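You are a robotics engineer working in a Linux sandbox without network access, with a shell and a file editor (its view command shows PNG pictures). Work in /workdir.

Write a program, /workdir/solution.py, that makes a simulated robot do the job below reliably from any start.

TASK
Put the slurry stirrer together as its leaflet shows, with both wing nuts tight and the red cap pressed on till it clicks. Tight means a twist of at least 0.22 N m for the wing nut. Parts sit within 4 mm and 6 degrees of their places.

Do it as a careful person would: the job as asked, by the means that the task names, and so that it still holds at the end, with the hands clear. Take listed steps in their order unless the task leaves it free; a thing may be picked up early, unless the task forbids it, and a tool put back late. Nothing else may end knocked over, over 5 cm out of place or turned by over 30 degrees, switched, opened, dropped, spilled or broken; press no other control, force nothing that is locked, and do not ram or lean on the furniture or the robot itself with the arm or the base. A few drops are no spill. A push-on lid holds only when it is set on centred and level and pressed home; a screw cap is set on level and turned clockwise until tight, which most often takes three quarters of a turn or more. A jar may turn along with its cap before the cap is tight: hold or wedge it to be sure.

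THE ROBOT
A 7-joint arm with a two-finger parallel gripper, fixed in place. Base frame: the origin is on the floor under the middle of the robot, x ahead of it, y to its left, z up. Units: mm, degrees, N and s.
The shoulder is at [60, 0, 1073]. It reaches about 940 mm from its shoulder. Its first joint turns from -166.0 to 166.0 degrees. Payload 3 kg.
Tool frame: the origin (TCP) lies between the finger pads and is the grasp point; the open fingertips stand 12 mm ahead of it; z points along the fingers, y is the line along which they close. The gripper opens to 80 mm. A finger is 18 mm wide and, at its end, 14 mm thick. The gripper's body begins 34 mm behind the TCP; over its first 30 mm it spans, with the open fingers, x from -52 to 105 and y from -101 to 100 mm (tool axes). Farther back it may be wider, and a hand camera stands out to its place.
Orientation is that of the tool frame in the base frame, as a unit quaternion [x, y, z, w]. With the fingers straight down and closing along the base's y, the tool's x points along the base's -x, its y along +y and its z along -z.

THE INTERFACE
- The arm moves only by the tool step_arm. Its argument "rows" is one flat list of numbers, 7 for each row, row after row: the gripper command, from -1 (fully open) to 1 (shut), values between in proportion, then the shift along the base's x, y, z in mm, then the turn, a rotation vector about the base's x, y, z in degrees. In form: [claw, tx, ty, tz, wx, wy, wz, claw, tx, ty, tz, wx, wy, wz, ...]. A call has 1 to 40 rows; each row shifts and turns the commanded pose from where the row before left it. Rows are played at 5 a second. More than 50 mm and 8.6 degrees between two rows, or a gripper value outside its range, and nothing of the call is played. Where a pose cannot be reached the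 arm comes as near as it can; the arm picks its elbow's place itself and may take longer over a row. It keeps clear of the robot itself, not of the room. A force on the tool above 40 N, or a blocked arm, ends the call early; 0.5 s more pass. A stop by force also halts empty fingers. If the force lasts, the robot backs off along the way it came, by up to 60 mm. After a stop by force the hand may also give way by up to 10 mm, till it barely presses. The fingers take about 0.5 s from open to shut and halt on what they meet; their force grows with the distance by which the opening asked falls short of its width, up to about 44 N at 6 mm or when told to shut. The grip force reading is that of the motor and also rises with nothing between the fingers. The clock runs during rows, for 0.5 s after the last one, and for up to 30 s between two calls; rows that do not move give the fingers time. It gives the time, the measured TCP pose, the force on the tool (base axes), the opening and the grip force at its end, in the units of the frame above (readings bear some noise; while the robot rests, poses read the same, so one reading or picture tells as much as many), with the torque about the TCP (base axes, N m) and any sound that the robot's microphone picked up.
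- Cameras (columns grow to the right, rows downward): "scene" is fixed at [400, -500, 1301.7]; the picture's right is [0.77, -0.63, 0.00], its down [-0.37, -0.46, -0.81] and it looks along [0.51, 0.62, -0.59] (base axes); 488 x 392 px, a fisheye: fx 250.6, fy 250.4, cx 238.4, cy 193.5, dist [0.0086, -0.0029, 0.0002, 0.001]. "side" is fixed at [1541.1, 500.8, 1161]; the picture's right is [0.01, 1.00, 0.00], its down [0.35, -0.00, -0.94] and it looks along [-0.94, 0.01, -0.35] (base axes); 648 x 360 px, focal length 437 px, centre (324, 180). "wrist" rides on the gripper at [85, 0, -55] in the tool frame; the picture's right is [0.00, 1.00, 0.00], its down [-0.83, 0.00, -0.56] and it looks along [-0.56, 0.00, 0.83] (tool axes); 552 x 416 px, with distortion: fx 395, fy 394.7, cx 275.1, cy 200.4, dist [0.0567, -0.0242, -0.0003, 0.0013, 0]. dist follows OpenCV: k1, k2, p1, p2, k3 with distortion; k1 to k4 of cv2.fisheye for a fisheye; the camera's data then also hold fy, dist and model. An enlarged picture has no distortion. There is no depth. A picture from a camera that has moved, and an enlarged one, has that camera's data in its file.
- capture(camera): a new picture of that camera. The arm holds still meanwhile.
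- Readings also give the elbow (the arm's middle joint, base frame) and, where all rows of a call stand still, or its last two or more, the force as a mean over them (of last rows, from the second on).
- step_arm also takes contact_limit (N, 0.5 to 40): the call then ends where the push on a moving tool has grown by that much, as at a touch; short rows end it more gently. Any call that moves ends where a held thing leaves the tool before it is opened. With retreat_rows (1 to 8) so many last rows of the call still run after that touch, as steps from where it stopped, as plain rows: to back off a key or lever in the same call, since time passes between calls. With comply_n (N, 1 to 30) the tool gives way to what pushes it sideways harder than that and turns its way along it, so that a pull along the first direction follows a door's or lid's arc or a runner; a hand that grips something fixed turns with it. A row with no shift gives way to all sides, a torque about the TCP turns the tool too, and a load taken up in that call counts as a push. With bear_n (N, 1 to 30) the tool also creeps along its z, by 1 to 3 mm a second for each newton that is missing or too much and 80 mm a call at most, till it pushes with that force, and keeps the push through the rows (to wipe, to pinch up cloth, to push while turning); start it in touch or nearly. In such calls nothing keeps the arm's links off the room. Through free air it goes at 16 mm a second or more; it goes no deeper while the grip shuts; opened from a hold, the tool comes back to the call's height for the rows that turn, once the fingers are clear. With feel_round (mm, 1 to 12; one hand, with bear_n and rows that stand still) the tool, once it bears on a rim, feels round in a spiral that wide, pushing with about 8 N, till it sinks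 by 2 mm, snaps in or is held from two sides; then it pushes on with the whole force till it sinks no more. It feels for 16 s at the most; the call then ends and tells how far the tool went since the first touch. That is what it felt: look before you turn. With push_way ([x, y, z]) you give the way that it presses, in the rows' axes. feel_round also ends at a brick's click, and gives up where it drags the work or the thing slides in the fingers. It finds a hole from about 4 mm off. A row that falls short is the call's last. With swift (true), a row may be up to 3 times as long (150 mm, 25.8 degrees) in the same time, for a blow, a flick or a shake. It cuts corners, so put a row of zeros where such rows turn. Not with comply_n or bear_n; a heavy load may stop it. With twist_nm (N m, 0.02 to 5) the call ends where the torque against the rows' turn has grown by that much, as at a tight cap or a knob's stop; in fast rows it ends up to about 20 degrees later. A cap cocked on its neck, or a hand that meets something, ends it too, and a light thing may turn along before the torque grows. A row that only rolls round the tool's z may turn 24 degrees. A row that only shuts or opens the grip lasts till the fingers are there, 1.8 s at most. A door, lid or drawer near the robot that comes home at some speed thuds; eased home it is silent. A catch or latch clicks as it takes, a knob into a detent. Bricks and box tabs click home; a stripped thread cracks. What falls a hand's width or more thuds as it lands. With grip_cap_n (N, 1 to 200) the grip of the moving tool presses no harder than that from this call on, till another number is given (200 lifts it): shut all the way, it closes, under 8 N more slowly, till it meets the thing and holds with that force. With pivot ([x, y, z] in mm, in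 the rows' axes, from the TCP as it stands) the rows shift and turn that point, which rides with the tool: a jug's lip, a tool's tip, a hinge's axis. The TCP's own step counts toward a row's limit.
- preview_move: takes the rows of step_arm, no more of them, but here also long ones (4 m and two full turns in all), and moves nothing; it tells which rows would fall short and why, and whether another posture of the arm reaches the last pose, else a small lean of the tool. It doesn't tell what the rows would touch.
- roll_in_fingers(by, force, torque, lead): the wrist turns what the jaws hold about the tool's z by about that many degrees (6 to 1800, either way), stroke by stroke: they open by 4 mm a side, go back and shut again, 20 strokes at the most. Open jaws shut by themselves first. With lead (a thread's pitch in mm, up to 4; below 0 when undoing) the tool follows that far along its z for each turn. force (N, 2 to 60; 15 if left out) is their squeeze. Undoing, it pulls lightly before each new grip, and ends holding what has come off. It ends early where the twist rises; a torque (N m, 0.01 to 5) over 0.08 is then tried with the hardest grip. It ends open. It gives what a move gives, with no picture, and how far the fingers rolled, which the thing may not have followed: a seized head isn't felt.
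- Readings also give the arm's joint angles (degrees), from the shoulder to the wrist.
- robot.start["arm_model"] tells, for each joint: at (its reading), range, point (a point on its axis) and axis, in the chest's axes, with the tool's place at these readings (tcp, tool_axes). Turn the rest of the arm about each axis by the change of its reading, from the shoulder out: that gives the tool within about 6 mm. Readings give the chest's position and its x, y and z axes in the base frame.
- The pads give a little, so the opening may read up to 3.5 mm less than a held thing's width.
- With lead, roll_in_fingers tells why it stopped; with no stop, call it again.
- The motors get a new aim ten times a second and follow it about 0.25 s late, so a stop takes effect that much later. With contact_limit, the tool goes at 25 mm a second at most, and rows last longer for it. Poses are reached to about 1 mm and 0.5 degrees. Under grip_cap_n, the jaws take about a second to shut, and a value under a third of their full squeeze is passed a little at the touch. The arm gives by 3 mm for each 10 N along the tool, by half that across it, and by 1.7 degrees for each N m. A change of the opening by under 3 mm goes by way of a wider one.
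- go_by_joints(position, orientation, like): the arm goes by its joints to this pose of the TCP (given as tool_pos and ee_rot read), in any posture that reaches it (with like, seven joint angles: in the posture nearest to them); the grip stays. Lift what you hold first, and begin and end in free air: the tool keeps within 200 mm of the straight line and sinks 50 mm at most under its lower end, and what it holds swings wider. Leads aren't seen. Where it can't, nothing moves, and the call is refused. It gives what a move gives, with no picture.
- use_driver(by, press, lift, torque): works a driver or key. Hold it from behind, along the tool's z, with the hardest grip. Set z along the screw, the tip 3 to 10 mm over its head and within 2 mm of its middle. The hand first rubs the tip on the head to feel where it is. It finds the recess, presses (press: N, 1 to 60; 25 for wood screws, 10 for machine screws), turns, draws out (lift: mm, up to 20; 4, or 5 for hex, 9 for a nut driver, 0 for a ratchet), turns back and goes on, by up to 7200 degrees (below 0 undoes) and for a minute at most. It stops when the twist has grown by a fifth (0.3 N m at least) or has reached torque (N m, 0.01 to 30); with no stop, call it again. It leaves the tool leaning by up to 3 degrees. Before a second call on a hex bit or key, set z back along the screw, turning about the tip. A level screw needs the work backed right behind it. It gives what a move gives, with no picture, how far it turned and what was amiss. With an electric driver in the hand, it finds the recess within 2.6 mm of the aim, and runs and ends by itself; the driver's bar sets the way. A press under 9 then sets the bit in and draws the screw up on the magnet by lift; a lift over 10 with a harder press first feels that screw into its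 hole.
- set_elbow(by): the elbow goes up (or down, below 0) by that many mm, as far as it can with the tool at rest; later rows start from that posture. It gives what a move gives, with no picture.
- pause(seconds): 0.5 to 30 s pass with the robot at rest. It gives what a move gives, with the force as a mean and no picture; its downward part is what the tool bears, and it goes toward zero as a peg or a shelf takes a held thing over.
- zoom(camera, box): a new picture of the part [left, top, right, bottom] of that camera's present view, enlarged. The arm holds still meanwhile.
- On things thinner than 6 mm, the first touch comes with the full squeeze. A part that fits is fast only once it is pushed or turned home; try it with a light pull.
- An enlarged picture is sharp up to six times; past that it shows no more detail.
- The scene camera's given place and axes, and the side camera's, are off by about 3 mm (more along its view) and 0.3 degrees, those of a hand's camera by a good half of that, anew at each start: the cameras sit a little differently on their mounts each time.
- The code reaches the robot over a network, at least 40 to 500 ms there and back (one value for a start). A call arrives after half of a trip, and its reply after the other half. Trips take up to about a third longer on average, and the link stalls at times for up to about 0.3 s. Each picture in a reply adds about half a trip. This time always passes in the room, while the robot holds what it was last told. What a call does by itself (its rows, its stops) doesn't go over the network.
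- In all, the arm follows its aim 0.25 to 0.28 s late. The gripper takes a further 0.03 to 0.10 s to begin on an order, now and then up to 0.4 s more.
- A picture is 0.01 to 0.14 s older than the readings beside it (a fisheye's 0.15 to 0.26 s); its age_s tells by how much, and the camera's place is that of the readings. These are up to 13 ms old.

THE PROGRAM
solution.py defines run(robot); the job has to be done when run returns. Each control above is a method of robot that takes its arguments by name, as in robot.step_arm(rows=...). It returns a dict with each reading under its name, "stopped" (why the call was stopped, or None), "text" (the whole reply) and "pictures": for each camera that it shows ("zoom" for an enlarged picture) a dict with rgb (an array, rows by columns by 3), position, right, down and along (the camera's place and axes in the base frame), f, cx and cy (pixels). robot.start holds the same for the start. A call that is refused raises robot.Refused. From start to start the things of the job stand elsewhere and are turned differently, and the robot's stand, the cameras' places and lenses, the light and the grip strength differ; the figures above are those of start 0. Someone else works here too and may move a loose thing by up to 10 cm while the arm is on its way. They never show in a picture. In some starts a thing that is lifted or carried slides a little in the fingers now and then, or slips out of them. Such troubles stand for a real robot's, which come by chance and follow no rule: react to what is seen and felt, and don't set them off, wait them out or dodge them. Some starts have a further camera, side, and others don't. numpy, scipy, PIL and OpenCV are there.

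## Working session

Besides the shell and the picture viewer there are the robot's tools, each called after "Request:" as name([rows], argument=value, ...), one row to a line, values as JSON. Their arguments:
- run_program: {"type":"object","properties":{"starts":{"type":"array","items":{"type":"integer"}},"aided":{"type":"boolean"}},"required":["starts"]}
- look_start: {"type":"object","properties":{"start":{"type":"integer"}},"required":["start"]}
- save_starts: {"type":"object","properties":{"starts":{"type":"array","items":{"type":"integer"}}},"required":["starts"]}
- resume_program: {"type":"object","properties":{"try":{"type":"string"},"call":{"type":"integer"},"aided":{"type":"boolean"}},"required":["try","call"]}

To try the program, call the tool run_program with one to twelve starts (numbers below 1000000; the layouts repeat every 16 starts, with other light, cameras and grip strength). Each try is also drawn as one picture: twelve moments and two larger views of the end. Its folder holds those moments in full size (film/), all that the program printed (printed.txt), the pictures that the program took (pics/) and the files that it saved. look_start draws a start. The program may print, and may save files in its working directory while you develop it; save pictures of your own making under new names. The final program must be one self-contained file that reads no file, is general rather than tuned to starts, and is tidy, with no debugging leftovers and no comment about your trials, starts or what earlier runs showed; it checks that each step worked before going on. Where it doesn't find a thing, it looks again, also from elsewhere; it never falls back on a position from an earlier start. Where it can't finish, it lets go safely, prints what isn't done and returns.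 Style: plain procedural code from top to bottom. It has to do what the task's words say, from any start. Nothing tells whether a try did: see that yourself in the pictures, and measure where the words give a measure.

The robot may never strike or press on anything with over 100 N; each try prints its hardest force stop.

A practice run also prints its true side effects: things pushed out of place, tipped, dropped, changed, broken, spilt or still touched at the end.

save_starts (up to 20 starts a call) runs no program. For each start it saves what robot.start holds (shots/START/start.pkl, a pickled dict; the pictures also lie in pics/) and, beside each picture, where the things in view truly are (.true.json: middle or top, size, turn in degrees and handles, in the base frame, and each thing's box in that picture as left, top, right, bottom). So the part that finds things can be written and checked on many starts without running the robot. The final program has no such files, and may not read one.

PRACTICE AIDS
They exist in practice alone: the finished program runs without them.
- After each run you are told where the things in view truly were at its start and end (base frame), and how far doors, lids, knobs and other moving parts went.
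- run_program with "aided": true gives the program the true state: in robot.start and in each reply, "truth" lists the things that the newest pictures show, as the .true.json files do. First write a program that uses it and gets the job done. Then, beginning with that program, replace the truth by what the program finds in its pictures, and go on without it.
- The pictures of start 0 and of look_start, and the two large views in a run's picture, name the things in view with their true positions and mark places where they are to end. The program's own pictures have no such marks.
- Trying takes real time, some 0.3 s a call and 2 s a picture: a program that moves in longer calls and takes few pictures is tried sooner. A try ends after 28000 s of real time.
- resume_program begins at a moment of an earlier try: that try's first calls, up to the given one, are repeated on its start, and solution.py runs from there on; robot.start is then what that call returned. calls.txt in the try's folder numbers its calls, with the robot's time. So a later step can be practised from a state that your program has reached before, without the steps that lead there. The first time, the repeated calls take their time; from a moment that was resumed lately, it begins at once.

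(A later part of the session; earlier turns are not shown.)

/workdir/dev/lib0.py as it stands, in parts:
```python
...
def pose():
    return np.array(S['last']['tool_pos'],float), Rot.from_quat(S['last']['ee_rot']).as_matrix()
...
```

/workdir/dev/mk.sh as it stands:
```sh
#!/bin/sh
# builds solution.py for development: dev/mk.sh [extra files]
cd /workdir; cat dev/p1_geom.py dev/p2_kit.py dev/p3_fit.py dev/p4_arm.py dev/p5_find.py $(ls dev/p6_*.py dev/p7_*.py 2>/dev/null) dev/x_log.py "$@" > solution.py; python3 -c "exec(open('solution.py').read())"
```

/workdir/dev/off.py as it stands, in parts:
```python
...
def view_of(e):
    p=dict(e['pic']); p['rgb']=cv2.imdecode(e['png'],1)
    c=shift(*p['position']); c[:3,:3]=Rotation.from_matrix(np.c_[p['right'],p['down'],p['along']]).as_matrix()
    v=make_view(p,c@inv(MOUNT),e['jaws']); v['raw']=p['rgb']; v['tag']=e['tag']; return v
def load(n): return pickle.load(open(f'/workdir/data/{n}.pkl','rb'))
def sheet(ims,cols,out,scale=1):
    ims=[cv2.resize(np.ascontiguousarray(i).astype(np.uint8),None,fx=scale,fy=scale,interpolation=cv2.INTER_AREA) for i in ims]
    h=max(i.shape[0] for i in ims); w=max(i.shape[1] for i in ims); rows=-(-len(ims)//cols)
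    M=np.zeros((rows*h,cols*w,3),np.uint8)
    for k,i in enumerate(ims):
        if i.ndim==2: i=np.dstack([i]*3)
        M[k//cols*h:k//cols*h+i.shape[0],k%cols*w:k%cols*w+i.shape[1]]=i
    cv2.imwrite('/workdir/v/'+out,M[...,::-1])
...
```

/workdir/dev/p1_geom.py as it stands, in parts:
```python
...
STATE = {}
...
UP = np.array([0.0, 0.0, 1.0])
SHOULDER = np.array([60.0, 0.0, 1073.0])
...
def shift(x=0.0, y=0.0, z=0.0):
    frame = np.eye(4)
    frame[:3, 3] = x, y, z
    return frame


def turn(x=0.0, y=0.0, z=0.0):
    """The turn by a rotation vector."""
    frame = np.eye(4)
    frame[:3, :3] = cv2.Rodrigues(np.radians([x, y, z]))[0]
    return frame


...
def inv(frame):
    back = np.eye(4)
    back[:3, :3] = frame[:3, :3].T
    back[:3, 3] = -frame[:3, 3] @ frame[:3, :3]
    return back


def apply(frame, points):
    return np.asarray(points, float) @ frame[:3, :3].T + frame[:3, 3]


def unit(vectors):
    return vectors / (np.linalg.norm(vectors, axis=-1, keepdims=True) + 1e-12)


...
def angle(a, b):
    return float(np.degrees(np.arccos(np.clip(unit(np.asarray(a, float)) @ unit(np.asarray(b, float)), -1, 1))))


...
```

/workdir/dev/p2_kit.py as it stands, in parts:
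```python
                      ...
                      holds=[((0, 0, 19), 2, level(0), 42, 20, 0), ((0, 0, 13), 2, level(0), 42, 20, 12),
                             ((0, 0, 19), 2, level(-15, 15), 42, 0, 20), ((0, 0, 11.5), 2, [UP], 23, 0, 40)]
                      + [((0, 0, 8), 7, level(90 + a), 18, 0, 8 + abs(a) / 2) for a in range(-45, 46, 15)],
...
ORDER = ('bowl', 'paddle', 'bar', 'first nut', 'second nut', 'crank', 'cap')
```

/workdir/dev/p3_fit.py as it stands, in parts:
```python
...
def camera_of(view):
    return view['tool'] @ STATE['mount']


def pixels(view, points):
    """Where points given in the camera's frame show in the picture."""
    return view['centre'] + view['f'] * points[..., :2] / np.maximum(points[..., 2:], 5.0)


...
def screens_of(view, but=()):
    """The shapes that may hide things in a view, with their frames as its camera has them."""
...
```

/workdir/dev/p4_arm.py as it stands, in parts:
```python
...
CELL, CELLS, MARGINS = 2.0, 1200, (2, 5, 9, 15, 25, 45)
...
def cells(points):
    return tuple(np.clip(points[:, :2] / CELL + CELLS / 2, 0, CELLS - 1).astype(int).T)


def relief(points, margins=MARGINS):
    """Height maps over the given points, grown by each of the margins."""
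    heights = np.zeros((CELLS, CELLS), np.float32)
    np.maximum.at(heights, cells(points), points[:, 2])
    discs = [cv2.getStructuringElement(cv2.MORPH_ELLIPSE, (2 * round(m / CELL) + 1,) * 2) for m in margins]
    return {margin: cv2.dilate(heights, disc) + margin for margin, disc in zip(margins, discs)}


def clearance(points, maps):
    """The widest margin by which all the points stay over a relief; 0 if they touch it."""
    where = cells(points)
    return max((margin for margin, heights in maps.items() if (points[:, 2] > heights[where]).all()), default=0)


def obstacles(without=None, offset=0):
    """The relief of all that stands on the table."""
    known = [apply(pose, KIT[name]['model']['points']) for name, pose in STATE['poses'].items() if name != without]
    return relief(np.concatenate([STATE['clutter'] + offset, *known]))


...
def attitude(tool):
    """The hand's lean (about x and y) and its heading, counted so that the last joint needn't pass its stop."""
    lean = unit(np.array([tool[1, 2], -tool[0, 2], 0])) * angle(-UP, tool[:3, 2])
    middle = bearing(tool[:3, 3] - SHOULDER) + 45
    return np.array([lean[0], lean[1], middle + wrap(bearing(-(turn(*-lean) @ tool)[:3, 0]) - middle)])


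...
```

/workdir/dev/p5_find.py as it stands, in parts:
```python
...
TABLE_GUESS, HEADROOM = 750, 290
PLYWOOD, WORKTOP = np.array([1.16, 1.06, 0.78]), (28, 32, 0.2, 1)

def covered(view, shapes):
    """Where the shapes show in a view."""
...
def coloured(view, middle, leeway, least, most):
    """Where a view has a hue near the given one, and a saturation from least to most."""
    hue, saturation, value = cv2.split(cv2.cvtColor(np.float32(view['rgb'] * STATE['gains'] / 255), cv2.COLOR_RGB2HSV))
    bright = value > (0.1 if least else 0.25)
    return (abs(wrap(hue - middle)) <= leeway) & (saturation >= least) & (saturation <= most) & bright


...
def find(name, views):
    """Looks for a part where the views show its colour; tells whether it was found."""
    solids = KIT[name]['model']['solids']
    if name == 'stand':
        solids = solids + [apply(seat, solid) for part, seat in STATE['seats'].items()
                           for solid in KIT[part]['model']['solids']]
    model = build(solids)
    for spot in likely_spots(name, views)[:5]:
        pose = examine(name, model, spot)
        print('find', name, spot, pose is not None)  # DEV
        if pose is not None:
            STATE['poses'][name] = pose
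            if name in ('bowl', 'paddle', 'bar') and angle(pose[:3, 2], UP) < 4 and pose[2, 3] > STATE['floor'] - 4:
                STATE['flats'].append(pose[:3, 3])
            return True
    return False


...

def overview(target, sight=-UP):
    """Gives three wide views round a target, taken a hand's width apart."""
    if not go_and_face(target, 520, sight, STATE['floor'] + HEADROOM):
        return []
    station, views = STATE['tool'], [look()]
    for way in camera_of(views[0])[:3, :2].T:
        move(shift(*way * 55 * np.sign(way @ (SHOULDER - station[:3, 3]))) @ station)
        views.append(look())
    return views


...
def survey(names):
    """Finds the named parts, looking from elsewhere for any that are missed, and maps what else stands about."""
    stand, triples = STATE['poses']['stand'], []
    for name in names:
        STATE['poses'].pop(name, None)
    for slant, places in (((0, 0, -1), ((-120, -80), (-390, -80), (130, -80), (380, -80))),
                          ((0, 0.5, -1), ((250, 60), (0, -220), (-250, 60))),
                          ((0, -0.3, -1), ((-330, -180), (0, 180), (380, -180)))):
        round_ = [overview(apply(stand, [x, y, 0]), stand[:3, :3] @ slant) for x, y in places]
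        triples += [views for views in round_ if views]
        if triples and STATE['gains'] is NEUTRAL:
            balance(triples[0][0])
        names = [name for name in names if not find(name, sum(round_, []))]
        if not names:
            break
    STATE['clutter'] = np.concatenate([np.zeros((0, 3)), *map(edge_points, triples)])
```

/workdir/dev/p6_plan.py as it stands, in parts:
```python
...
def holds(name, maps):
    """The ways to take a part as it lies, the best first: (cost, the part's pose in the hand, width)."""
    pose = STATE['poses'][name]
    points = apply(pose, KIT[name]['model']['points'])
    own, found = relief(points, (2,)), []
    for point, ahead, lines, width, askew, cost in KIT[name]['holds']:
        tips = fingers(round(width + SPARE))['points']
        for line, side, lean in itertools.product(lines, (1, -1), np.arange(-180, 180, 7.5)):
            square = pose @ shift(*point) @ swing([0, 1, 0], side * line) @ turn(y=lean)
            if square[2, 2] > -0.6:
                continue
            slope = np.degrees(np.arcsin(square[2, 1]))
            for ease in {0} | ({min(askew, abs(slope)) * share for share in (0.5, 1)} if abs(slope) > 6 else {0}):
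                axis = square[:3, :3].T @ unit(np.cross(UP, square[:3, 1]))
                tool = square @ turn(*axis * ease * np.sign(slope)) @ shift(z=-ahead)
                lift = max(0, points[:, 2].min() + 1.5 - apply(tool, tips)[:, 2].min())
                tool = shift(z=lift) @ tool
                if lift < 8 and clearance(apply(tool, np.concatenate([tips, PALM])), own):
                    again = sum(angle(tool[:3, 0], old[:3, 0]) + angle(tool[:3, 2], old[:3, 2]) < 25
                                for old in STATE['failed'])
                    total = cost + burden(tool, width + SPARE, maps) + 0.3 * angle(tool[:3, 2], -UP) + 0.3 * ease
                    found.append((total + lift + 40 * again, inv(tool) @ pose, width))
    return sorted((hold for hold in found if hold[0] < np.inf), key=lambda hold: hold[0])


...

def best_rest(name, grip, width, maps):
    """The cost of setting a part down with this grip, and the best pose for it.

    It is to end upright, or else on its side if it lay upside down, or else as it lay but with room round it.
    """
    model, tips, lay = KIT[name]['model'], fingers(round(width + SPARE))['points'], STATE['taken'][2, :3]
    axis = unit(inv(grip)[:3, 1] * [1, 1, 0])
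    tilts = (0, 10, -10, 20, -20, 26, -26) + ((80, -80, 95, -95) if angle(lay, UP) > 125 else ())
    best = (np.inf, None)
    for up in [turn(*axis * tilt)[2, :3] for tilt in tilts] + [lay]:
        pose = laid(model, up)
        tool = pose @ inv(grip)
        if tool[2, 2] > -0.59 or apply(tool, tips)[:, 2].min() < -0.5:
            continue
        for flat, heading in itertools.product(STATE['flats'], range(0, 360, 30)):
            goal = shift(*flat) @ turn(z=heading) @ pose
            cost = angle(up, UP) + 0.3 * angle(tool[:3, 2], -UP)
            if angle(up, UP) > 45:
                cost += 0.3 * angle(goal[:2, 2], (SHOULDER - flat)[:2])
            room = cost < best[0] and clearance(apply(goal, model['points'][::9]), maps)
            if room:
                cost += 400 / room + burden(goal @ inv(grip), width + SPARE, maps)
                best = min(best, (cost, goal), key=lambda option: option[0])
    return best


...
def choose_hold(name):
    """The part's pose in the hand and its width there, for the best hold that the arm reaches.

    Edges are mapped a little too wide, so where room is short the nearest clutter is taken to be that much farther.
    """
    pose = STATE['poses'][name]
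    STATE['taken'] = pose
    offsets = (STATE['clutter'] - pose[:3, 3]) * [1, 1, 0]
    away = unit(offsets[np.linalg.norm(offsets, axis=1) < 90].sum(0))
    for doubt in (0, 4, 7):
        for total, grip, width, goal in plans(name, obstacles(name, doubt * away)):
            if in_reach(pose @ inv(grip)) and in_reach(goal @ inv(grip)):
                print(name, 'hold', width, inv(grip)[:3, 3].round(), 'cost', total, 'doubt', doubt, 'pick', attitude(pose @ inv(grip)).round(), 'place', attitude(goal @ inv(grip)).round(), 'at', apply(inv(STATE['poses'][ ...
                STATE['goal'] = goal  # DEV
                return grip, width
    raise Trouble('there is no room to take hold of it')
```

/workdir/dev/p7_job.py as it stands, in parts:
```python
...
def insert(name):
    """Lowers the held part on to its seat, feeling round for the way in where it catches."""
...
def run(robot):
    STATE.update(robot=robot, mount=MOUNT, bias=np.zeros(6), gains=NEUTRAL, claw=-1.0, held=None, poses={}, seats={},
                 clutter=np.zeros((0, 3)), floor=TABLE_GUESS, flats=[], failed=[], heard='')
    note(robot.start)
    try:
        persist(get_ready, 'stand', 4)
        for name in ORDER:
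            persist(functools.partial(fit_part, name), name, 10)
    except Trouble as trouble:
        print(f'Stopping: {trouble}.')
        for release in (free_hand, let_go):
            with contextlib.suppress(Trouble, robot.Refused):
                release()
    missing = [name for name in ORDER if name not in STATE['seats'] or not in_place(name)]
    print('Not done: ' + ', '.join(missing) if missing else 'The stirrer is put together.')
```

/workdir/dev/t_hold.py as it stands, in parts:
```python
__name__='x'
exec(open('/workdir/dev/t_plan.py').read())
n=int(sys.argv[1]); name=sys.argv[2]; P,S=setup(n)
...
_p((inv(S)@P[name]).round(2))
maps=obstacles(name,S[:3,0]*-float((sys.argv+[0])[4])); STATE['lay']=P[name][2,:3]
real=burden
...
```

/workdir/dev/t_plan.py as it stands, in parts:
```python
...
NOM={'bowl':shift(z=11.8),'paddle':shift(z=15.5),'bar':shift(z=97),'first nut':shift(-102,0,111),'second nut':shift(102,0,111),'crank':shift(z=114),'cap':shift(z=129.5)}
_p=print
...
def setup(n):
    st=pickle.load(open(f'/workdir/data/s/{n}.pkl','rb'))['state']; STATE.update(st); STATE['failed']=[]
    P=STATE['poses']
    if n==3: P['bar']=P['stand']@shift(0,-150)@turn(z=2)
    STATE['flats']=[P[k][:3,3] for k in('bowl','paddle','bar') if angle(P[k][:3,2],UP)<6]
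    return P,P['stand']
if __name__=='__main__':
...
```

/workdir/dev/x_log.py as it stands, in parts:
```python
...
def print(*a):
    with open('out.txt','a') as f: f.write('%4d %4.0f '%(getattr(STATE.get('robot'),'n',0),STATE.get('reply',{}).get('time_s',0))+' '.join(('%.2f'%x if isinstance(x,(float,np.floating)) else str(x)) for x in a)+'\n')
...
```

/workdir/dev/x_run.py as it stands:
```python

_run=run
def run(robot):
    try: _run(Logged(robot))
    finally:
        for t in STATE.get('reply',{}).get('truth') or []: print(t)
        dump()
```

View /workdir/v/board.png

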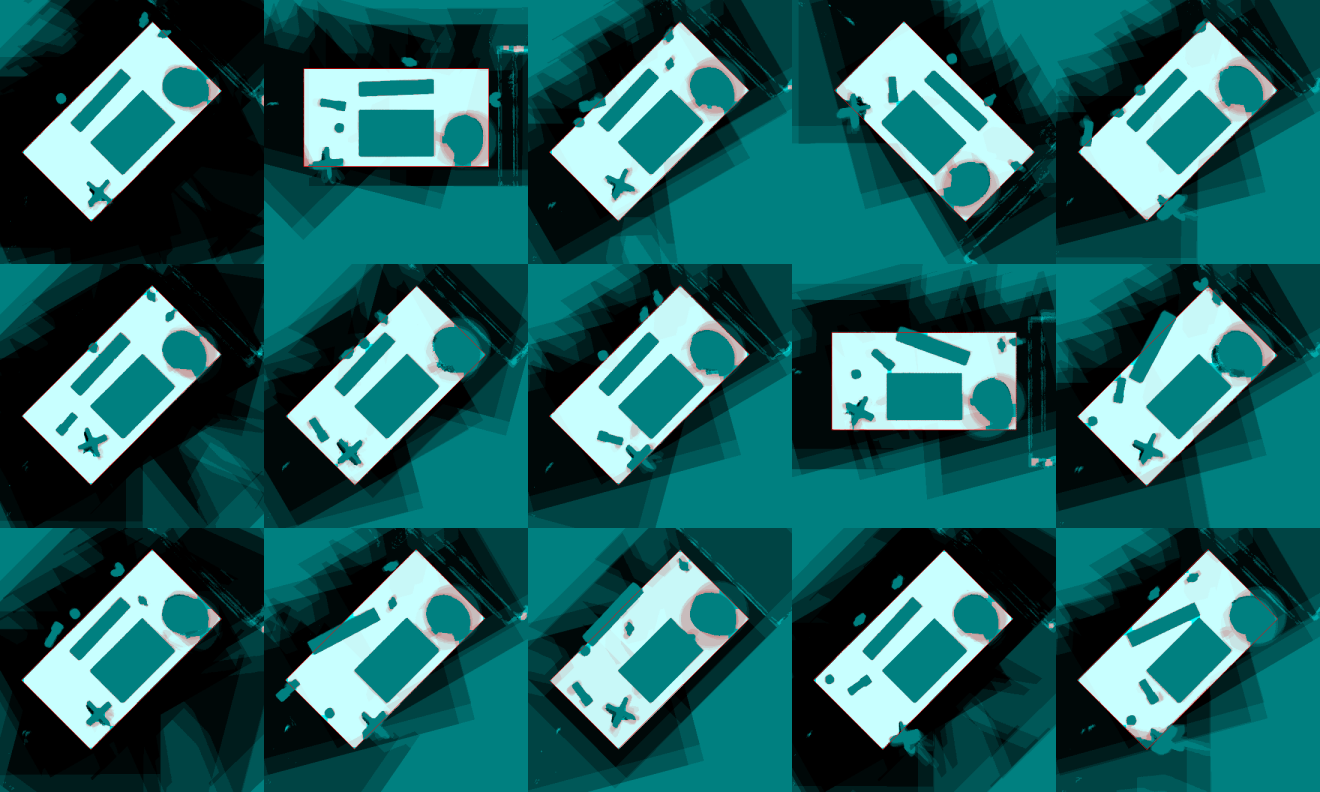

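```bash
cd /workdir; python3 - <<'EOF'
p='/workdir/dev/p5_find.py'; s=open(p).read()
s=s.replace("PLYWOOD, WORKTOP = np.array([1.16, 1.06, 0.78]), (28, 32, 0.2, 1)","PLYWOOD, BOARD, WORKTOP = np.array([1.16, 1.06, 0.78]), (42, 10, 0.15, 0.55), (28, 32, 0.2, 1)")
s=s.replace("""            if name in ('bowl', 'paddle', 'bar') and angle(pose[:3, 2], UP) < 4 and pose[2, 3] > STATE['floor'] - 4:
                STATE['flats'].append(pose[:3, 3])
""","")
s=s.replace('''def overview(target''','''def map_board(views):
    """Maps how far each cell of the table lies inside the plywood board's outline, taken a little wide."""
    grid = middles(np.dstack(np.mgrid[:CELLS, :CELLS]))
    votes = np.zeros((CELLS, CELLS), np.float32)
    for view in views:
        vote = np.float32(np.where(coloured(view, *BOARD), 1, -1) * ~covered(view, screens_of(view)))
        votes += cv2.remap(vote, np.float32(pixels(view, apply(inv(camera_of(view)), grid))), None, cv2.INTER_NEAREST)
    plywood = cv2.morphologyEx(np.uint8(votes > 0), cv2.MORPH_OPEN, np.ones((7, 7)))
    patches = cv2.findContours(plywood, cv2.RETR_EXTERNAL, cv2.CHAIN_APPROX_SIMPLE)[0]
    if patches:
        middle, size, heading = cv2.minAreaRect(max(patches, key=cv2.contourArea))
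        outline = cv2.boxPoints((middle, np.add(size, 4), heading)).round().astype(np.int32)
        STATE['board'] = CELL * cv2.distanceTransform(cv2.fillConvexPoly(0 * plywood, outline, 1), cv2.DIST_L2, 5)


def overview(target''')
s=s.replace("""    STATE['clutter'] = np.concatenate([np.zeros((0, 3)), *map(edge_points, triples)])""","""    map_board(sum(triples, []))
    STATE['clutter'] = np.concatenate([np.zeros((0, 3)), *map(edge_points, triples)])""")
open(p,'w').write(s)
p='/workdir/dev/p4_arm.py'; s=open(p).read()
s=s.replace('''def relief(points''','''def middles(indices):
    """The points on the board's level in the middle of the given cells."""
    return np.insert((np.add(indices, 0.5) - CELLS / 2) * CELL, 2, STATE['floor'], axis=-1)


def relief(points''')
open(p,'w').write(s)
p='/workdir/dev/p6_plan.py'; s=open(p).read()
s=s.replace("""                lift = max(0, points[:, 2].min() + 1.5 - apply(tool, tips)[:, 2].min())
""","""                ends = apply(tool, tips)
                ground = np.where(STATE['board'][cells(ends)] > 0, STATE['floor'], points[:, 2].min())
                lift = max(0, (ground + 1.5 - ends[:, 2]).max())
""")
s=s.replace('''def best_rest(''','''def free_spots(maps):
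    """The spots on the board with the most room round them."""
    room = CELL * cv2.distanceTransform(np.uint8(maps[2] < STATE['floor']), cv2.DIST_L2, 5)
    room, spots = np.minimum(room, STATE['board'] + 25) * (STATE['board'] > 25), []
    while len(spots) < 8 and room.max() > 30:
        row, column = np.unravel_index(room.argmax(), room.shape)
        spots.append(middles([row, column]))
        cv2.circle(room, (int(column), int(row)), round(70 / CELL), 0, -1)
    return spots


def best_rest(''')
s=s.replace("""    best = (np.inf, None)
    for up""","""    best, spots = (np.inf, None), free_spots(maps)
    for up""")
s=s.replace("""        for flat, heading in itertools.product(STATE['flats'], range(0, 360, 30)):
            goal = shift(*flat) @ turn(z=heading) @ pose
""","""        for spot, heading in itertools.product(spots, range(0, 360, 30)):
            goal = shift(*spot) @ turn(z=heading) @ pose
            points = apply(goal, model['points'][::9])
""").replace("(SHOULDER - flat)","(SHOULDER - spot)").replace("""            room = cost < best[0] and clearance(apply(goal, model['points'][::9]), maps)
""","""            room = cost < best[0] and STATE['board'][cells(points)].min() > 8 and clearance(points, maps)
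""")
open(p,'w').write(s)
p='/workdir/dev/p7_job.py'; s=open(p).read()
s=s.replace("flats=[], ","board=np.zeros((CELLS, CELLS)), ")
open(p,'w').write(s)
p='/workdir/dev/p2_kit.py'; s=open(p).read()
s=s.replace("""((0, 0, 11.5), 2, [UP], 23, 0, 40)]""","""((0, 0, 11.5), 2, [UP], 23, 0, 40),
                             ((0, 0, 6.5), 17, [UP], 13, 0, 40)]""")
open(p,'w').write(s)
p='/workdir/dev/t_plan.py'; s=open(p).read()
s=s.replace("""    STATE['flats']=[P[k][:3,3] for k in('bowl','paddle','bar') if angle(P[k][:3,2],UP)<6]
""","""    map_board([view_of(e) for e in pickle.load(open(f'/workdir/data/s/{n}.pkl','rb'))['log'] if e['tag'][0]=='overview'])
""")
open(p,'w').write(s)
EOF
sed -i "s/STATE\['lay'\]=P\[name\]\[2,:3\]/STATE['taken']=P[name]/" dev/t_hold.py
(python3 dev/t_plan.py 0 1 2 3 4 5 6 7 > /tmp/a.txt 2>&1 &  python3 dev/t_plan.py 8 9 10 11 12 13 14 > /tmp/b.txt 2>&1; wait); cat /tmp/a.txt /tmp/b.txt | grep -v "cost [0-3]\?[0-9] doubt 0" | cut -c1-170
```

```text
== 0
    bar hold 38 [91.  0. 16.] cost 62 doubt 0 pick [ -6.  -5. 137.] place [  5.   5. -45.] at [ 0. -0. 97.] tilt 0 0.3s
    first nut hold 18 [-3. -1. 17.] cost 88 doubt 0 pick [ 25.  17. 123.] place [ 21. -21.  45.] at [ 223. -126.    0.] tilt 0 1.1s
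    second nut hold 42 [-0.  0. 24.] cost 51 doubt 0 pick [ 7. -0. 90.] place [  0.   7. 180.] at [102.  -0. 118.] tilt 0 0.9s
== 1
    bar hold 38 [91. -0. 19.] cost 50 doubt 0 pick [-7. -5. 92.] place [-7. -0. 90.] at [ 0. -0. 97.] tilt 0 0.3s
     first nut TROUBLE there is no room to take hold of it
== 2
    bar hold 38 [91.  0. 15.] cost 54 doubt 0 pick [ -6.  -5. 137.] place [ -5.  -5. 135.] at [-0.  0. 97.] tilt 0 0.5s
    crank hold 22 [ 0. -1. 18.] cost 52 doubt 0 pick [ 10. -10. -77.] place [ -0.   0. 135.] at [ -0.   0. 114.] tilt 0 0.6s
== 3
    bar hold 38 [-91.   0.  15.] cost 56 doubt 0 pick [-5.  5. 47.] place [-5.  5. 45.] at [ 0.  0. 97.] tilt 0 0.4s
    first nut hold 18 [-3.  0. 16.] cost 80 doubt 0 pick [21. -9. 65.] place [  0. -23.  -0.] at [ 242. -147.    0.] tilt 0 1.3s
    crank hold 19 [55. -0. 36.] cost 51 doubt 0 pick [  0.  -0. -11.] place [ 0. -0. 30.] at [  0.   0. 114.] tilt 0 0.6s
== 4
    bar hold 38 [91. -0. 16.] cost 55 doubt 0 pick [ -5.  -6. 137.] place [ -5.  -5. 135.] at [-0.  0. 97.] tilt 0 0.4s
== 5
    bowl hold 8 [ 0. -0. 52.] cost 44 doubt 0 pick [22.  0. 90.] place [ 22.   6. 105.] at [ 0. -0. 12.] tilt 0 0.5s
    bar hold 38 [-92.  -0.  18.] cost 63 doubt 0 pick [ 11.  11. 137.] place [ 11.  11. 135.] at [ 0. -0. 97.] tilt 0 0.4s
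    second nut hold 18 [-1.  0. 15.] cost 44 doubt 0 pick [  3.   5. 144.] place [ -0.   7. 180.] at [102.  -0. 118.] tilt 0 1.2s
== 6
    bar hold 38 [91.  0. 15.] cost 55 doubt 0 pick [ -5.  -5. 137.] place [ -5.  -5. 135.] at [ 0. -0. 97.] tilt 0 0.3s
== 7
    bar hold 38 [91. -0. 15.] cost 49 doubt 0 pick [ -5.  -6. 137.] place [ -5.  -5. 135.] at [-0. -0. 97.] tilt 0 0.5s
== 8
    second nut hold 18 [-1.  0. 15.] cost 62 doubt 0 pick [  8.  -1. 266.] place [ -4.  -6. 150.] at [102.   0. 118.] tilt 0 1.0s
== 9
    first nut hold 42 [ 0. -1. 21.] cost 71 doubt 0 pick [ 26.  11. 114.] place [ 15. -26.  30.] at [-157. -154.    0.] tilt 0 1.0s
    second nut hold 13 [ 2. 18.  6.] cost 203 doubt 0 pick [ 25.   7. 107.] place [ 17.  19. 138.] at [-225. -115.    9.] tilt 90 0.5s
    second nut hold 42 [-2.  7. 20.] cost 101 doubt 0 pick [ 23. -20.  48.] place [ 16. -47. 198.] at [-156. -157.    2.] tilt 10 3.7s
== 10
    bar hold 38 [-91.  -0.  16.] cost 57 doubt 0 pick [ -6.  -3. 137.] place [ -5.  -5. 135.] at [ 0. -0. 97.] tilt 0 0.5s
    first nut hold 42 [ 2.  7. 20.] cost 100 doubt 0 pick [ 34. -16. 244.] place [ 24.  22. 131.] at [ 224. -127.    3.] tilt 20 3.2s
== 11
    crank hold 19 [55. -0. 36.] cost 53 doubt 0 pick [  7.   8. -34.] place [ -0.  -0. 150.] at [ -0.   0. 114.] tilt 0 0.9s
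== 12
    crank hold 22 [ 1.  0. 15.] cost 43 doubt 0 pick [ 5. -6. 37.] place [  5.   5. 135.] at [ -0.   0. 114.] tilt 0 0.6s
== 13
    bar hold 38 [91. -0. 16.] cost 55 doubt 0 pick [ -4.  -6. 137.] place [ -5.  -5. 135.] at [ 0.  0. 97.] tilt 0 0.3s
== 14
    paddle hold 12 [-1.  1. 94.] cost 40 doubt 0 pick [  1. -14. 202.] place [-22.  -6. 105.] at [ 0.  0. 15.] tilt 0 1.1s
    bar hold 38 [-90.  -0.  16.] cost 41 doubt 0 pick [  1.  -2. 115.] place [ -0.   0. 135.] at [ 0.  0. 97.] tilt 0 0.4s
    crank hold 19 [55.  0. 36.] cost 70 doubt 0 pick [ 6. -4. 62.] place [  2.   7. 165.] at [  0.   0. 114.] tilt 0 1.1s
```

```bash
cd /workdir; python3 dev/t_hold.py 1 "first nut" 14 7 | cut -c1-220; python3 dev/t_hold.py 1 "first nut" 5 0 | cut -c1-220
```

```text
[[  -0.1     0.02   -0.99 -316.85]
 [  -0.95   -0.3     0.09 -111.41]
 [  -0.29    0.96    0.05   -1.45]
 [   0.      0.      0.      1.  ]]
-7 c30 w42 [-2.  6. 12.] att [ 25.  -3. 264.] pen -9 at [ 59.  -0. -72.] [-351. -108.   96.] fing -748 low 25 strain 0.74 seat inf
-7 c32 w42 [-2.  7. 12.] att [ 33.  -3. 264.] pen -12 at [ 69.  -0. -67.] [-350. -108.   99.] fing -748 low 17 strain 0.74 seat inf
12 c32 w42 [-2.  7. 12.] att [33. -3. 84.] pen 12 at [-53.   2. -47.] [-348. -111.   74.] fing -748 low -4 strain 0.00 seat inf
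20 c30 w42 [-2.  6. 12.] att [25. -3. 84.] pen 20 at [-44.  -2. -47.] [-348. -106.   67.] fing -748 low 10 strain 0.00 seat inf
40 c27 w42 [-2.  6. 13.] att [18. -2. 84.] pen 40 at [-20.  96. -34.] [-348. -205.   44.] fing -748 low 23 strain 0.00 seat inf
40 c27 w42 [-2.  6. 13.] att [ 18.  -2. 264.] pen 40 at [ 20. -96. -34.] [-348. -205.   44.] fing -748 low 32 strain 0.74 seat inf
46 c24 w42 [-2.  5. 13.] att [11. -1. 84.] pen 46 at [-19.  62. -34.] [-348. -170.   41.] fing -748 low 34 strain 0.00 seat inf
46 c24 w42 [-2.  5. 13.] att [ 11.  -1. 264.] pen 46 at [ 19. -62. -34.] [-348. -170.   41.] fing -748 low 34 strain 0.74 seat inf
49 c20 w42 [-1.  4. 13.] att [ 3. -0. 84.] pen 49 at [-16.  57. -34.] [-350. -165.   38.] fing -748 low 37 strain 0.00 seat inf
49 c20 w42 [-1.  4. 13.] att [  3.  -0. 264.] pen 49 at [ 16. -57. -34.] [-350. -165.   38.] fing -748 low 37 strain 0.74 seat inf
67 c21 w42 [-1.  4. 13.] att [-4.  0. 84.] pen 51 at [-20.  37. -34.] [-356. -145.   36.] fing 67 low 36 strain 0.00 seat inf
67 c21 w42 [-1.  4. 13.] att [ -4.   0. 264.] pen 51 at [ 20. -37. -34.] [-356. -145.   36.] fing 67 low 36 strain 0.74 seat inf
73 c24 w42 [-2.  5. 14.] att [-12.   1.  84.] pen 54 at [-19. -42. -34.] [-351.  -66.   34.] fing 73 low 34 strain 0.00 seat inf
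73 c24 w42 [-2.  5. 14.] att [-12.   1. 264.] pen 61 at [ 96.  -9. -50.] [-435. -108.   34.] fing 73 low 34 strain 0.74 seat inf
[[  -0.1     0.02   -0.99 -316.85]
 [  -0.95   -0.3     0.09 -111.41]
 [  -0.29    0.96    0.05   -1.45]
 [   0.      0.      0.      1.  ]]
81 c50 w13 [ 1. 20.  7.] att [  1. -25.  -6.] pen 58 at [ 96.  14. -50.] [-347. -224.   24.] fing 81 low 22 strain 0.00 seat inf
81 c54 w13 [ 3. 21.  7.] att [ -0. -32.  -6.] pen 73 at [ 96.  14. -50.] [-348. -226.   10.] fing 81 low 9 strain 0.00 seat inf
81 c50 w13 [ 1. 20.  7.] att [  1. -25. 174.] pen 46 at [-49. -17. -47.] [-345. -180.   41.] fing 81 low 35 strain 0.00 seat inf
81 c54 w13 [ 3. 21.  7.] att [ -0. -32. 174.] pen 52 at [-44. -17. -47.] [-345. -180.   35.] fing 81 low 29 strain 0.00 seat inf
81 c47 w13 [-1. 19.  7.] att [  1. -17.  -6.] pen 45 at [ 96.  14. -50.] [-346. -221.   37.] fing 81 low 36 strain 0.00 seat inf
```

```bash
cd /workdir; ls runs | grep -i "start1$\|start17$"; ls runs/016_start17/ runs/016_start17/film 2>/dev/null | head -30; python3 - <<'EOF'
exec(open('/workdir/dev/off.py').read())
d=pickle.load(open('/workdir/data/s/1.pkl','rb'))
print([(i,e['tag'][:2]) for i,e in enumerate(d['log'])][14:])
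print(d['seen'])
EOF
```

```text
002_start1
004_start1
005_start1
012_start1
016_start17
017_start1
runs/016_start17/:
calls.txt
data.pkl
film
film.png
out.txt
pics
printed.txt
solution.py

runs/016_start17/film:
00_0s.png
01_12s.png
02_26s.png
03_34s.png
04_51s.png
05_69s.png
06_89s.png
07_101s.png
08_115s.png
09_123s.png
10_141s.png
11_149s.png
[(14, ('calibrate', 'run')), (15, ('calibrate', 'run')), (16, ('calibrate', 'run')), (17, ('calibrate', 'run')), (18, ('overview', 'survey')), (19, ('overview', 'survey')), (20, ('overview', 'survey')), (21, ('overview', 'survey')), (22, ('overview', 'survey')), (23, ('overview', 'survey')), (24, ('overview', 'survey')), (25, ('overview', 'survey')), (26, ('overview', 'survey')), (27, ('overview', 'survey')), (28, ('overview', 'survey')), (29, ('overview', 'survey')), (30, ('examine', 'find')), (31, ('examine', 'find')), (32, ('examine', 'find')), (33, ('examine', 'find')), (34, ('examine', 'find')), (35, ('examine', 'find')), (36, ('examine', 'find')), (37, ('examine', 'find')), (38, ('examine', 'find')), (39, ('examine', 'find')), (40, ('examine', 'find')), (41, ('examine', 'find')), (42, ('examine', 'find')), (43, ('examine', 'find')), (44, ('examine', 'find')), (45, ('examine', 'find')), (46, ('examine', 'find')), (47, ('examine', 'find')), (48, ('examine', 'find'))]
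[{'name': 'small stirrer bowl', 'centre': [583.0, 417.0, 795.0], 'size': [154.0, 154.0, 73.0], 'yaw': -90.0, 'tilt': 0, 'foot_top_z': [759.0, 832.0]}, {'name': 'stirrer paddle', 'centre': [675.0, -32.0, 820.0], 'size': [106.0, 106.0, 123.0], 'yaw': 6.0, 'tilt': 0, 'foot_top_z': [759.0, 882.0]}, {'name': 'bridge bar', 'centre': [428.0, 195.0, 766.0], 'size': [240.0, 38.0, 14.0], 'yaw': -88.0, 'tilt': 0, 'foot_top_z': [759.0, 773.0]}, {'name': 'crank', 'centre': [483.0, -16.0, 782.0], 'size': [76.0, 22.0, 46.0], 'yaw': -100.0, 'tilt': 0, 'foot_top_z': [759.0, 805.0]}, {'name': 'wing nut', 'centre': [467.0, 524.0, 759.0], 'size': [42.0, 18.0, 26.0], 'yaw': -4.0, 'tilt': 90, 'foot_top_z': [744.0, 773.0]}, {'name': 'wing nut', 'centre': [342.0, 239.0, 763.0], 'size': [42.0, 18.0, 26.0], 'yaw': 73.0, 'tilt': 0, 'foot_top_z': [750.0, 776.0]}, {'name': 'shaft cap', 'centre': [561.0, 5.0, 768.0], 'size': [22.0, 22.0, 18.0], 'yaw': 6.0, 'tilt': 0, 'foot_top_z': [759.0, 777.0]}, {'name': 'stirrer leaflet', 'centre': [615.0, -354.0, 883.0], 'size': [420.0, 193.0, 265.0], 'yaw': -70.0, 'tilt': 0, 'foot_top_z': [750.0, 1015.0]}, {'name': 'stirrer stand', 'centre': [578.0, 195.0, 819.0], 'size': [240.0, 144.0, 120.0], 'yaw': -90.0, 'tilt': 0, 'foot_top_z': [759.0, 879.0]}, {'name': 'plywood work board', 'centre': [528.0, 195.0, 754.0], 'size': [620.0, 330.0, 9.0], 'yaw': -90.0, 'tilt': 0, 'foot_top_z': [750.0, 759.0]}, {'name': 'starch lump', 'centre': [916.0, 19.0, 754.0], 'size': [16.0, 13.0, 8.0], 'yaw': -120.0, 'tilt': 0, 'foot_top_z': [750.0, 758.0]}, {'name': 'pink serving spoon', 'centre': [814.0, 448.0, 757.0], 'size': [198.0, 56.0, 16.0], 'yaw': -7.0, 'tilt': 1, 'foot_top_z': [748.0, 766.0]}, {'name': 'shallow starch tray', 'centre': [969.0, 215.0, 767.0], 'size': [285.0, 375.0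, 34.0], 'yaw': 85.0, 'tilt': 0, 'foot_top_z': [750.0, 784.0]}, {'name': 'low brown carton', 'centre': [533.0, 675.0, 797.0], 'size': [270.0, 420.0, 95.0], 'yaw': 90.0, 'tilt': 0, 'foot_top_z': [750.0, 845.0]}, {'name': 'charcoal lump', 'centre': [877.0, -133.0, 754.0], 'size': [14.0, 9.0, 7.0], 'yaw': 90.0, 'tilt': 0, 'foot_top_z': [750.0, 757.0]}, {'name': 'pink spatula', 'centre': [1025.0, -104.0, 753.0], 'size': [203.0, 43.0, 6.0], 'yaw': -172.0, 'tilt': 0, 'foot_top_z': [750.0, 756.0]}, {'name': 'red basin', 'centre': [845.0, 705.0, 791.0], 'size': [179.0, 177.0, 82.0], 'yaw': 90.0, 'tilt': 0, 'foot_top_z': [750.0, 832.0]}]
```

```bash
cd /workdir; python3 - <<'EOF'
exec(open('/workdir/dev/off.py').read())
d=pickle.load(open('/workdir/data/s/1.pkl','rb')); STATE.update(d['state'])
ims=[view_of(d['log'][i])['raw'] for i in (21,36,37,38,39,40)]
sheet(ims,3,'a.png',0.7)
EOF
```

```text
(no output)
```

View /workdir/v/a.png

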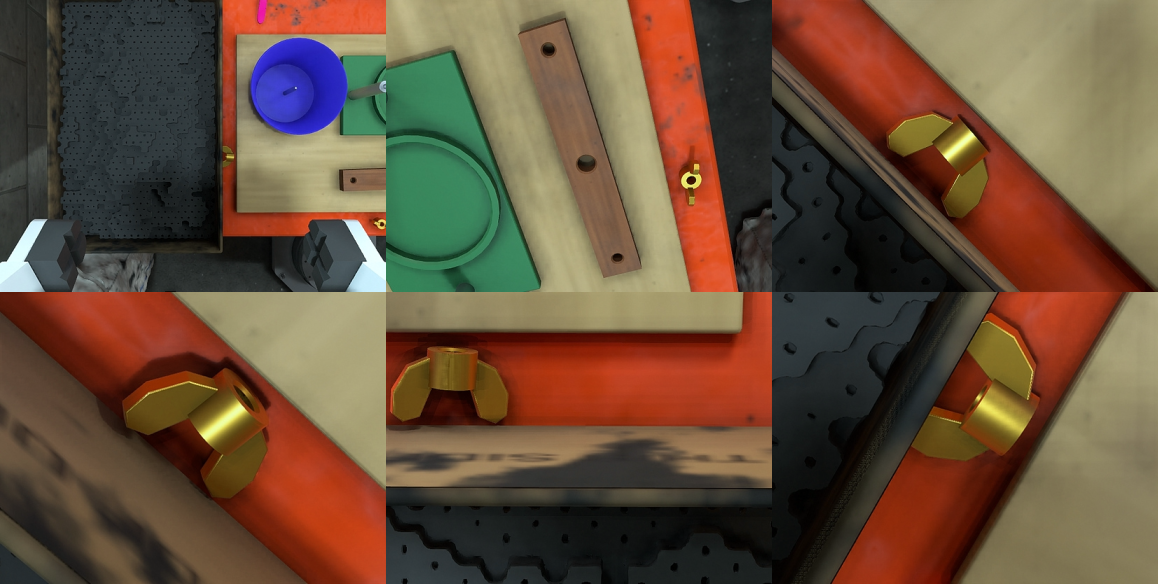

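```bash
cd /workdir; cat > /tmp/d1.py <<'EOF'
__name__='x'
exec(open('/workdir/dev/t_plan.py').read())
P,S=setup(1); name='first nut'
for k in ORDER[:3]: P[k]=S@NOM[k]
pose=P[name]; STATE['taken']=pose
offsets = (STATE['clutter'] - pose[:3, 3]) * [1, 1, 0]
near=offsets[np.linalg.norm(offsets, axis=1) < 90]
away = unit(near.sum(0)); _p(S[:3,:3].T@away,len(near))
C=apply(inv(S),STATE['clutter'][np.linalg.norm(offsets, axis=1) < 90]); _p(np.sort(C[:,0])[::-1][:40].round(1)); _p(C[np.argsort(-C[:,0])[:12]].round(0))
for doubt in (4,7,9,11):
    maps=obstacles(name,doubt*away); H=holds(name,maps); _p(doubt,len(H))
    for c,g,w in H[:4]: _p('  ',round(c),w,inv(g)[:3,3].round(),attitude(pose@inv(g)).round(),best_rest(name,g,w,maps)[0])
EOF
python3 /tmp/d1.py
```

```text
[-1.    0.05 -0.  ] 1792
[-335.9 -336.  -336.3 -336.4 -336.4 -336.8 -338.5 -339.3 -339.4 -339.5 -339.6 -339.6 -339.6 -339.6 -339.8 -339.8 -339.9 -340.  -340.1 -340.1 -340.3 -340.4 -340.9 -341.  -341.  -341.  -341.  -341.1
 -341.1 -341.1 -341.1 -341.2 -341.4 -341.5 -341.7 -341.9 -342.  -342.  -342.1 -342.2]
[[-336.  -63.   42.]
 [-336.  -62.   42.]
 [-336.  -64.   42.]
 [-336.  -66.   41.]
 [-336.  -65.   41.]
 [-337.  -68.   41.]
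 [-339.  -34.   31.]
 [-339.  -62.   40.]
 [-339.  -63.   40.]
 [-340.  -66.   40.]
 [-340.  -65.   40.]
 [-340.  -66.   37.]]
4 0
7 0
9 4
   80 42 [-2.  7. 12.] [ 40.  -4. 264.] 118.13312726878559
   80 42 [-2.  6. 12.] [ 25.  -3. 264.] 113.63312726881719
   83 42 [-2.  7. 12.] [ 33.  -3. 264.] 115.8831272687982
   115 42 [-2.  6. 13.] [ 18.  -2. 264.] 108.18312726885055
11 4
   71 42 [-2.  7. 12.] [ 40.  -4. 264.] 118.13312726878559
   71 42 [-2.  6. 12.] [ 25.  -3. 264.] 113.63312726881719
   74 42 [-2.  7. 12.] [ 33.  -3. 264.] 115.8831272687982
   79 42 [-2.  6. 13.] [ 18.  -2. 264.] 108.18312726885055
```

```bash
cd /workdir; sed -i 's/for doubt in (0, 4, 7):/for doubt in range(0, 15, 2):/' dev/p6_plan.py; python3 dev/t_plan.py 1 | cut -c1-170; dev/mk.sh dev/x_run.py
```

```text
== 1
    bowl hold 8 [-0.  0. 52.] cost 12 doubt 0 pick [ 0.  0. 45.] place [ 0.  0. 60.] at [ 0. -0. 12.] tilt 0 0.6s
    paddle hold 12 [ 0. -0. 94.] cost 9 doubt 0 pick [ 0. -0. 81.] place [ 0.  0. 75.] at [ 0. -0. 15.] tilt 0 0.7s
    bar hold 38 [91. -0. 19.] cost 50 doubt 0 pick [-7. -5. 92.] place [-7. -0. 90.] at [ 0. -0. 97.] tilt 0 0.3s
    first nut hold 42 [-2.  6. 13.] cost 262 doubt 8 pick [ 18.  -2. 264.] place [-13.  13.  46.] at [-170. -146.    9.] tilt 87 1.7s
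    first nut hold 42 [-2.  6. 21.] cost 101 doubt 0 pick [ 30. -29. 226.] place [ 26. -23.  47.] at [-223. -129.    1.] tilt 10 4.2s
    first nut hold 42 [-0. -0. 21.] cost 16 doubt 0 pick [ 0.  0. 30.] place [ -0.  -0. 150.] at [-102.   -0.  118.] tilt 0 1.2s
    second nut hold 42 [-0.  0. 23.] cost 13 doubt 0 pick [  0.   1. 164.] place [ -0.   0. 135.] at [102.  -0. 118.] tilt 0 0.5s
    crank hold 22 [-0.  0. 15.] cost 22 doubt 0 pick [ 0.  0. 80.] place [-0.  0. 90.] at [  0.  -0. 114.] tilt 0 0.6s
    cap hold 22 [ 0. -1. 16.] cost 25 doubt 0 pick [  7.   5. -59.] place [-7.  2. 75.] at [  0.  -0. 131.] tilt 0 0.9s
```

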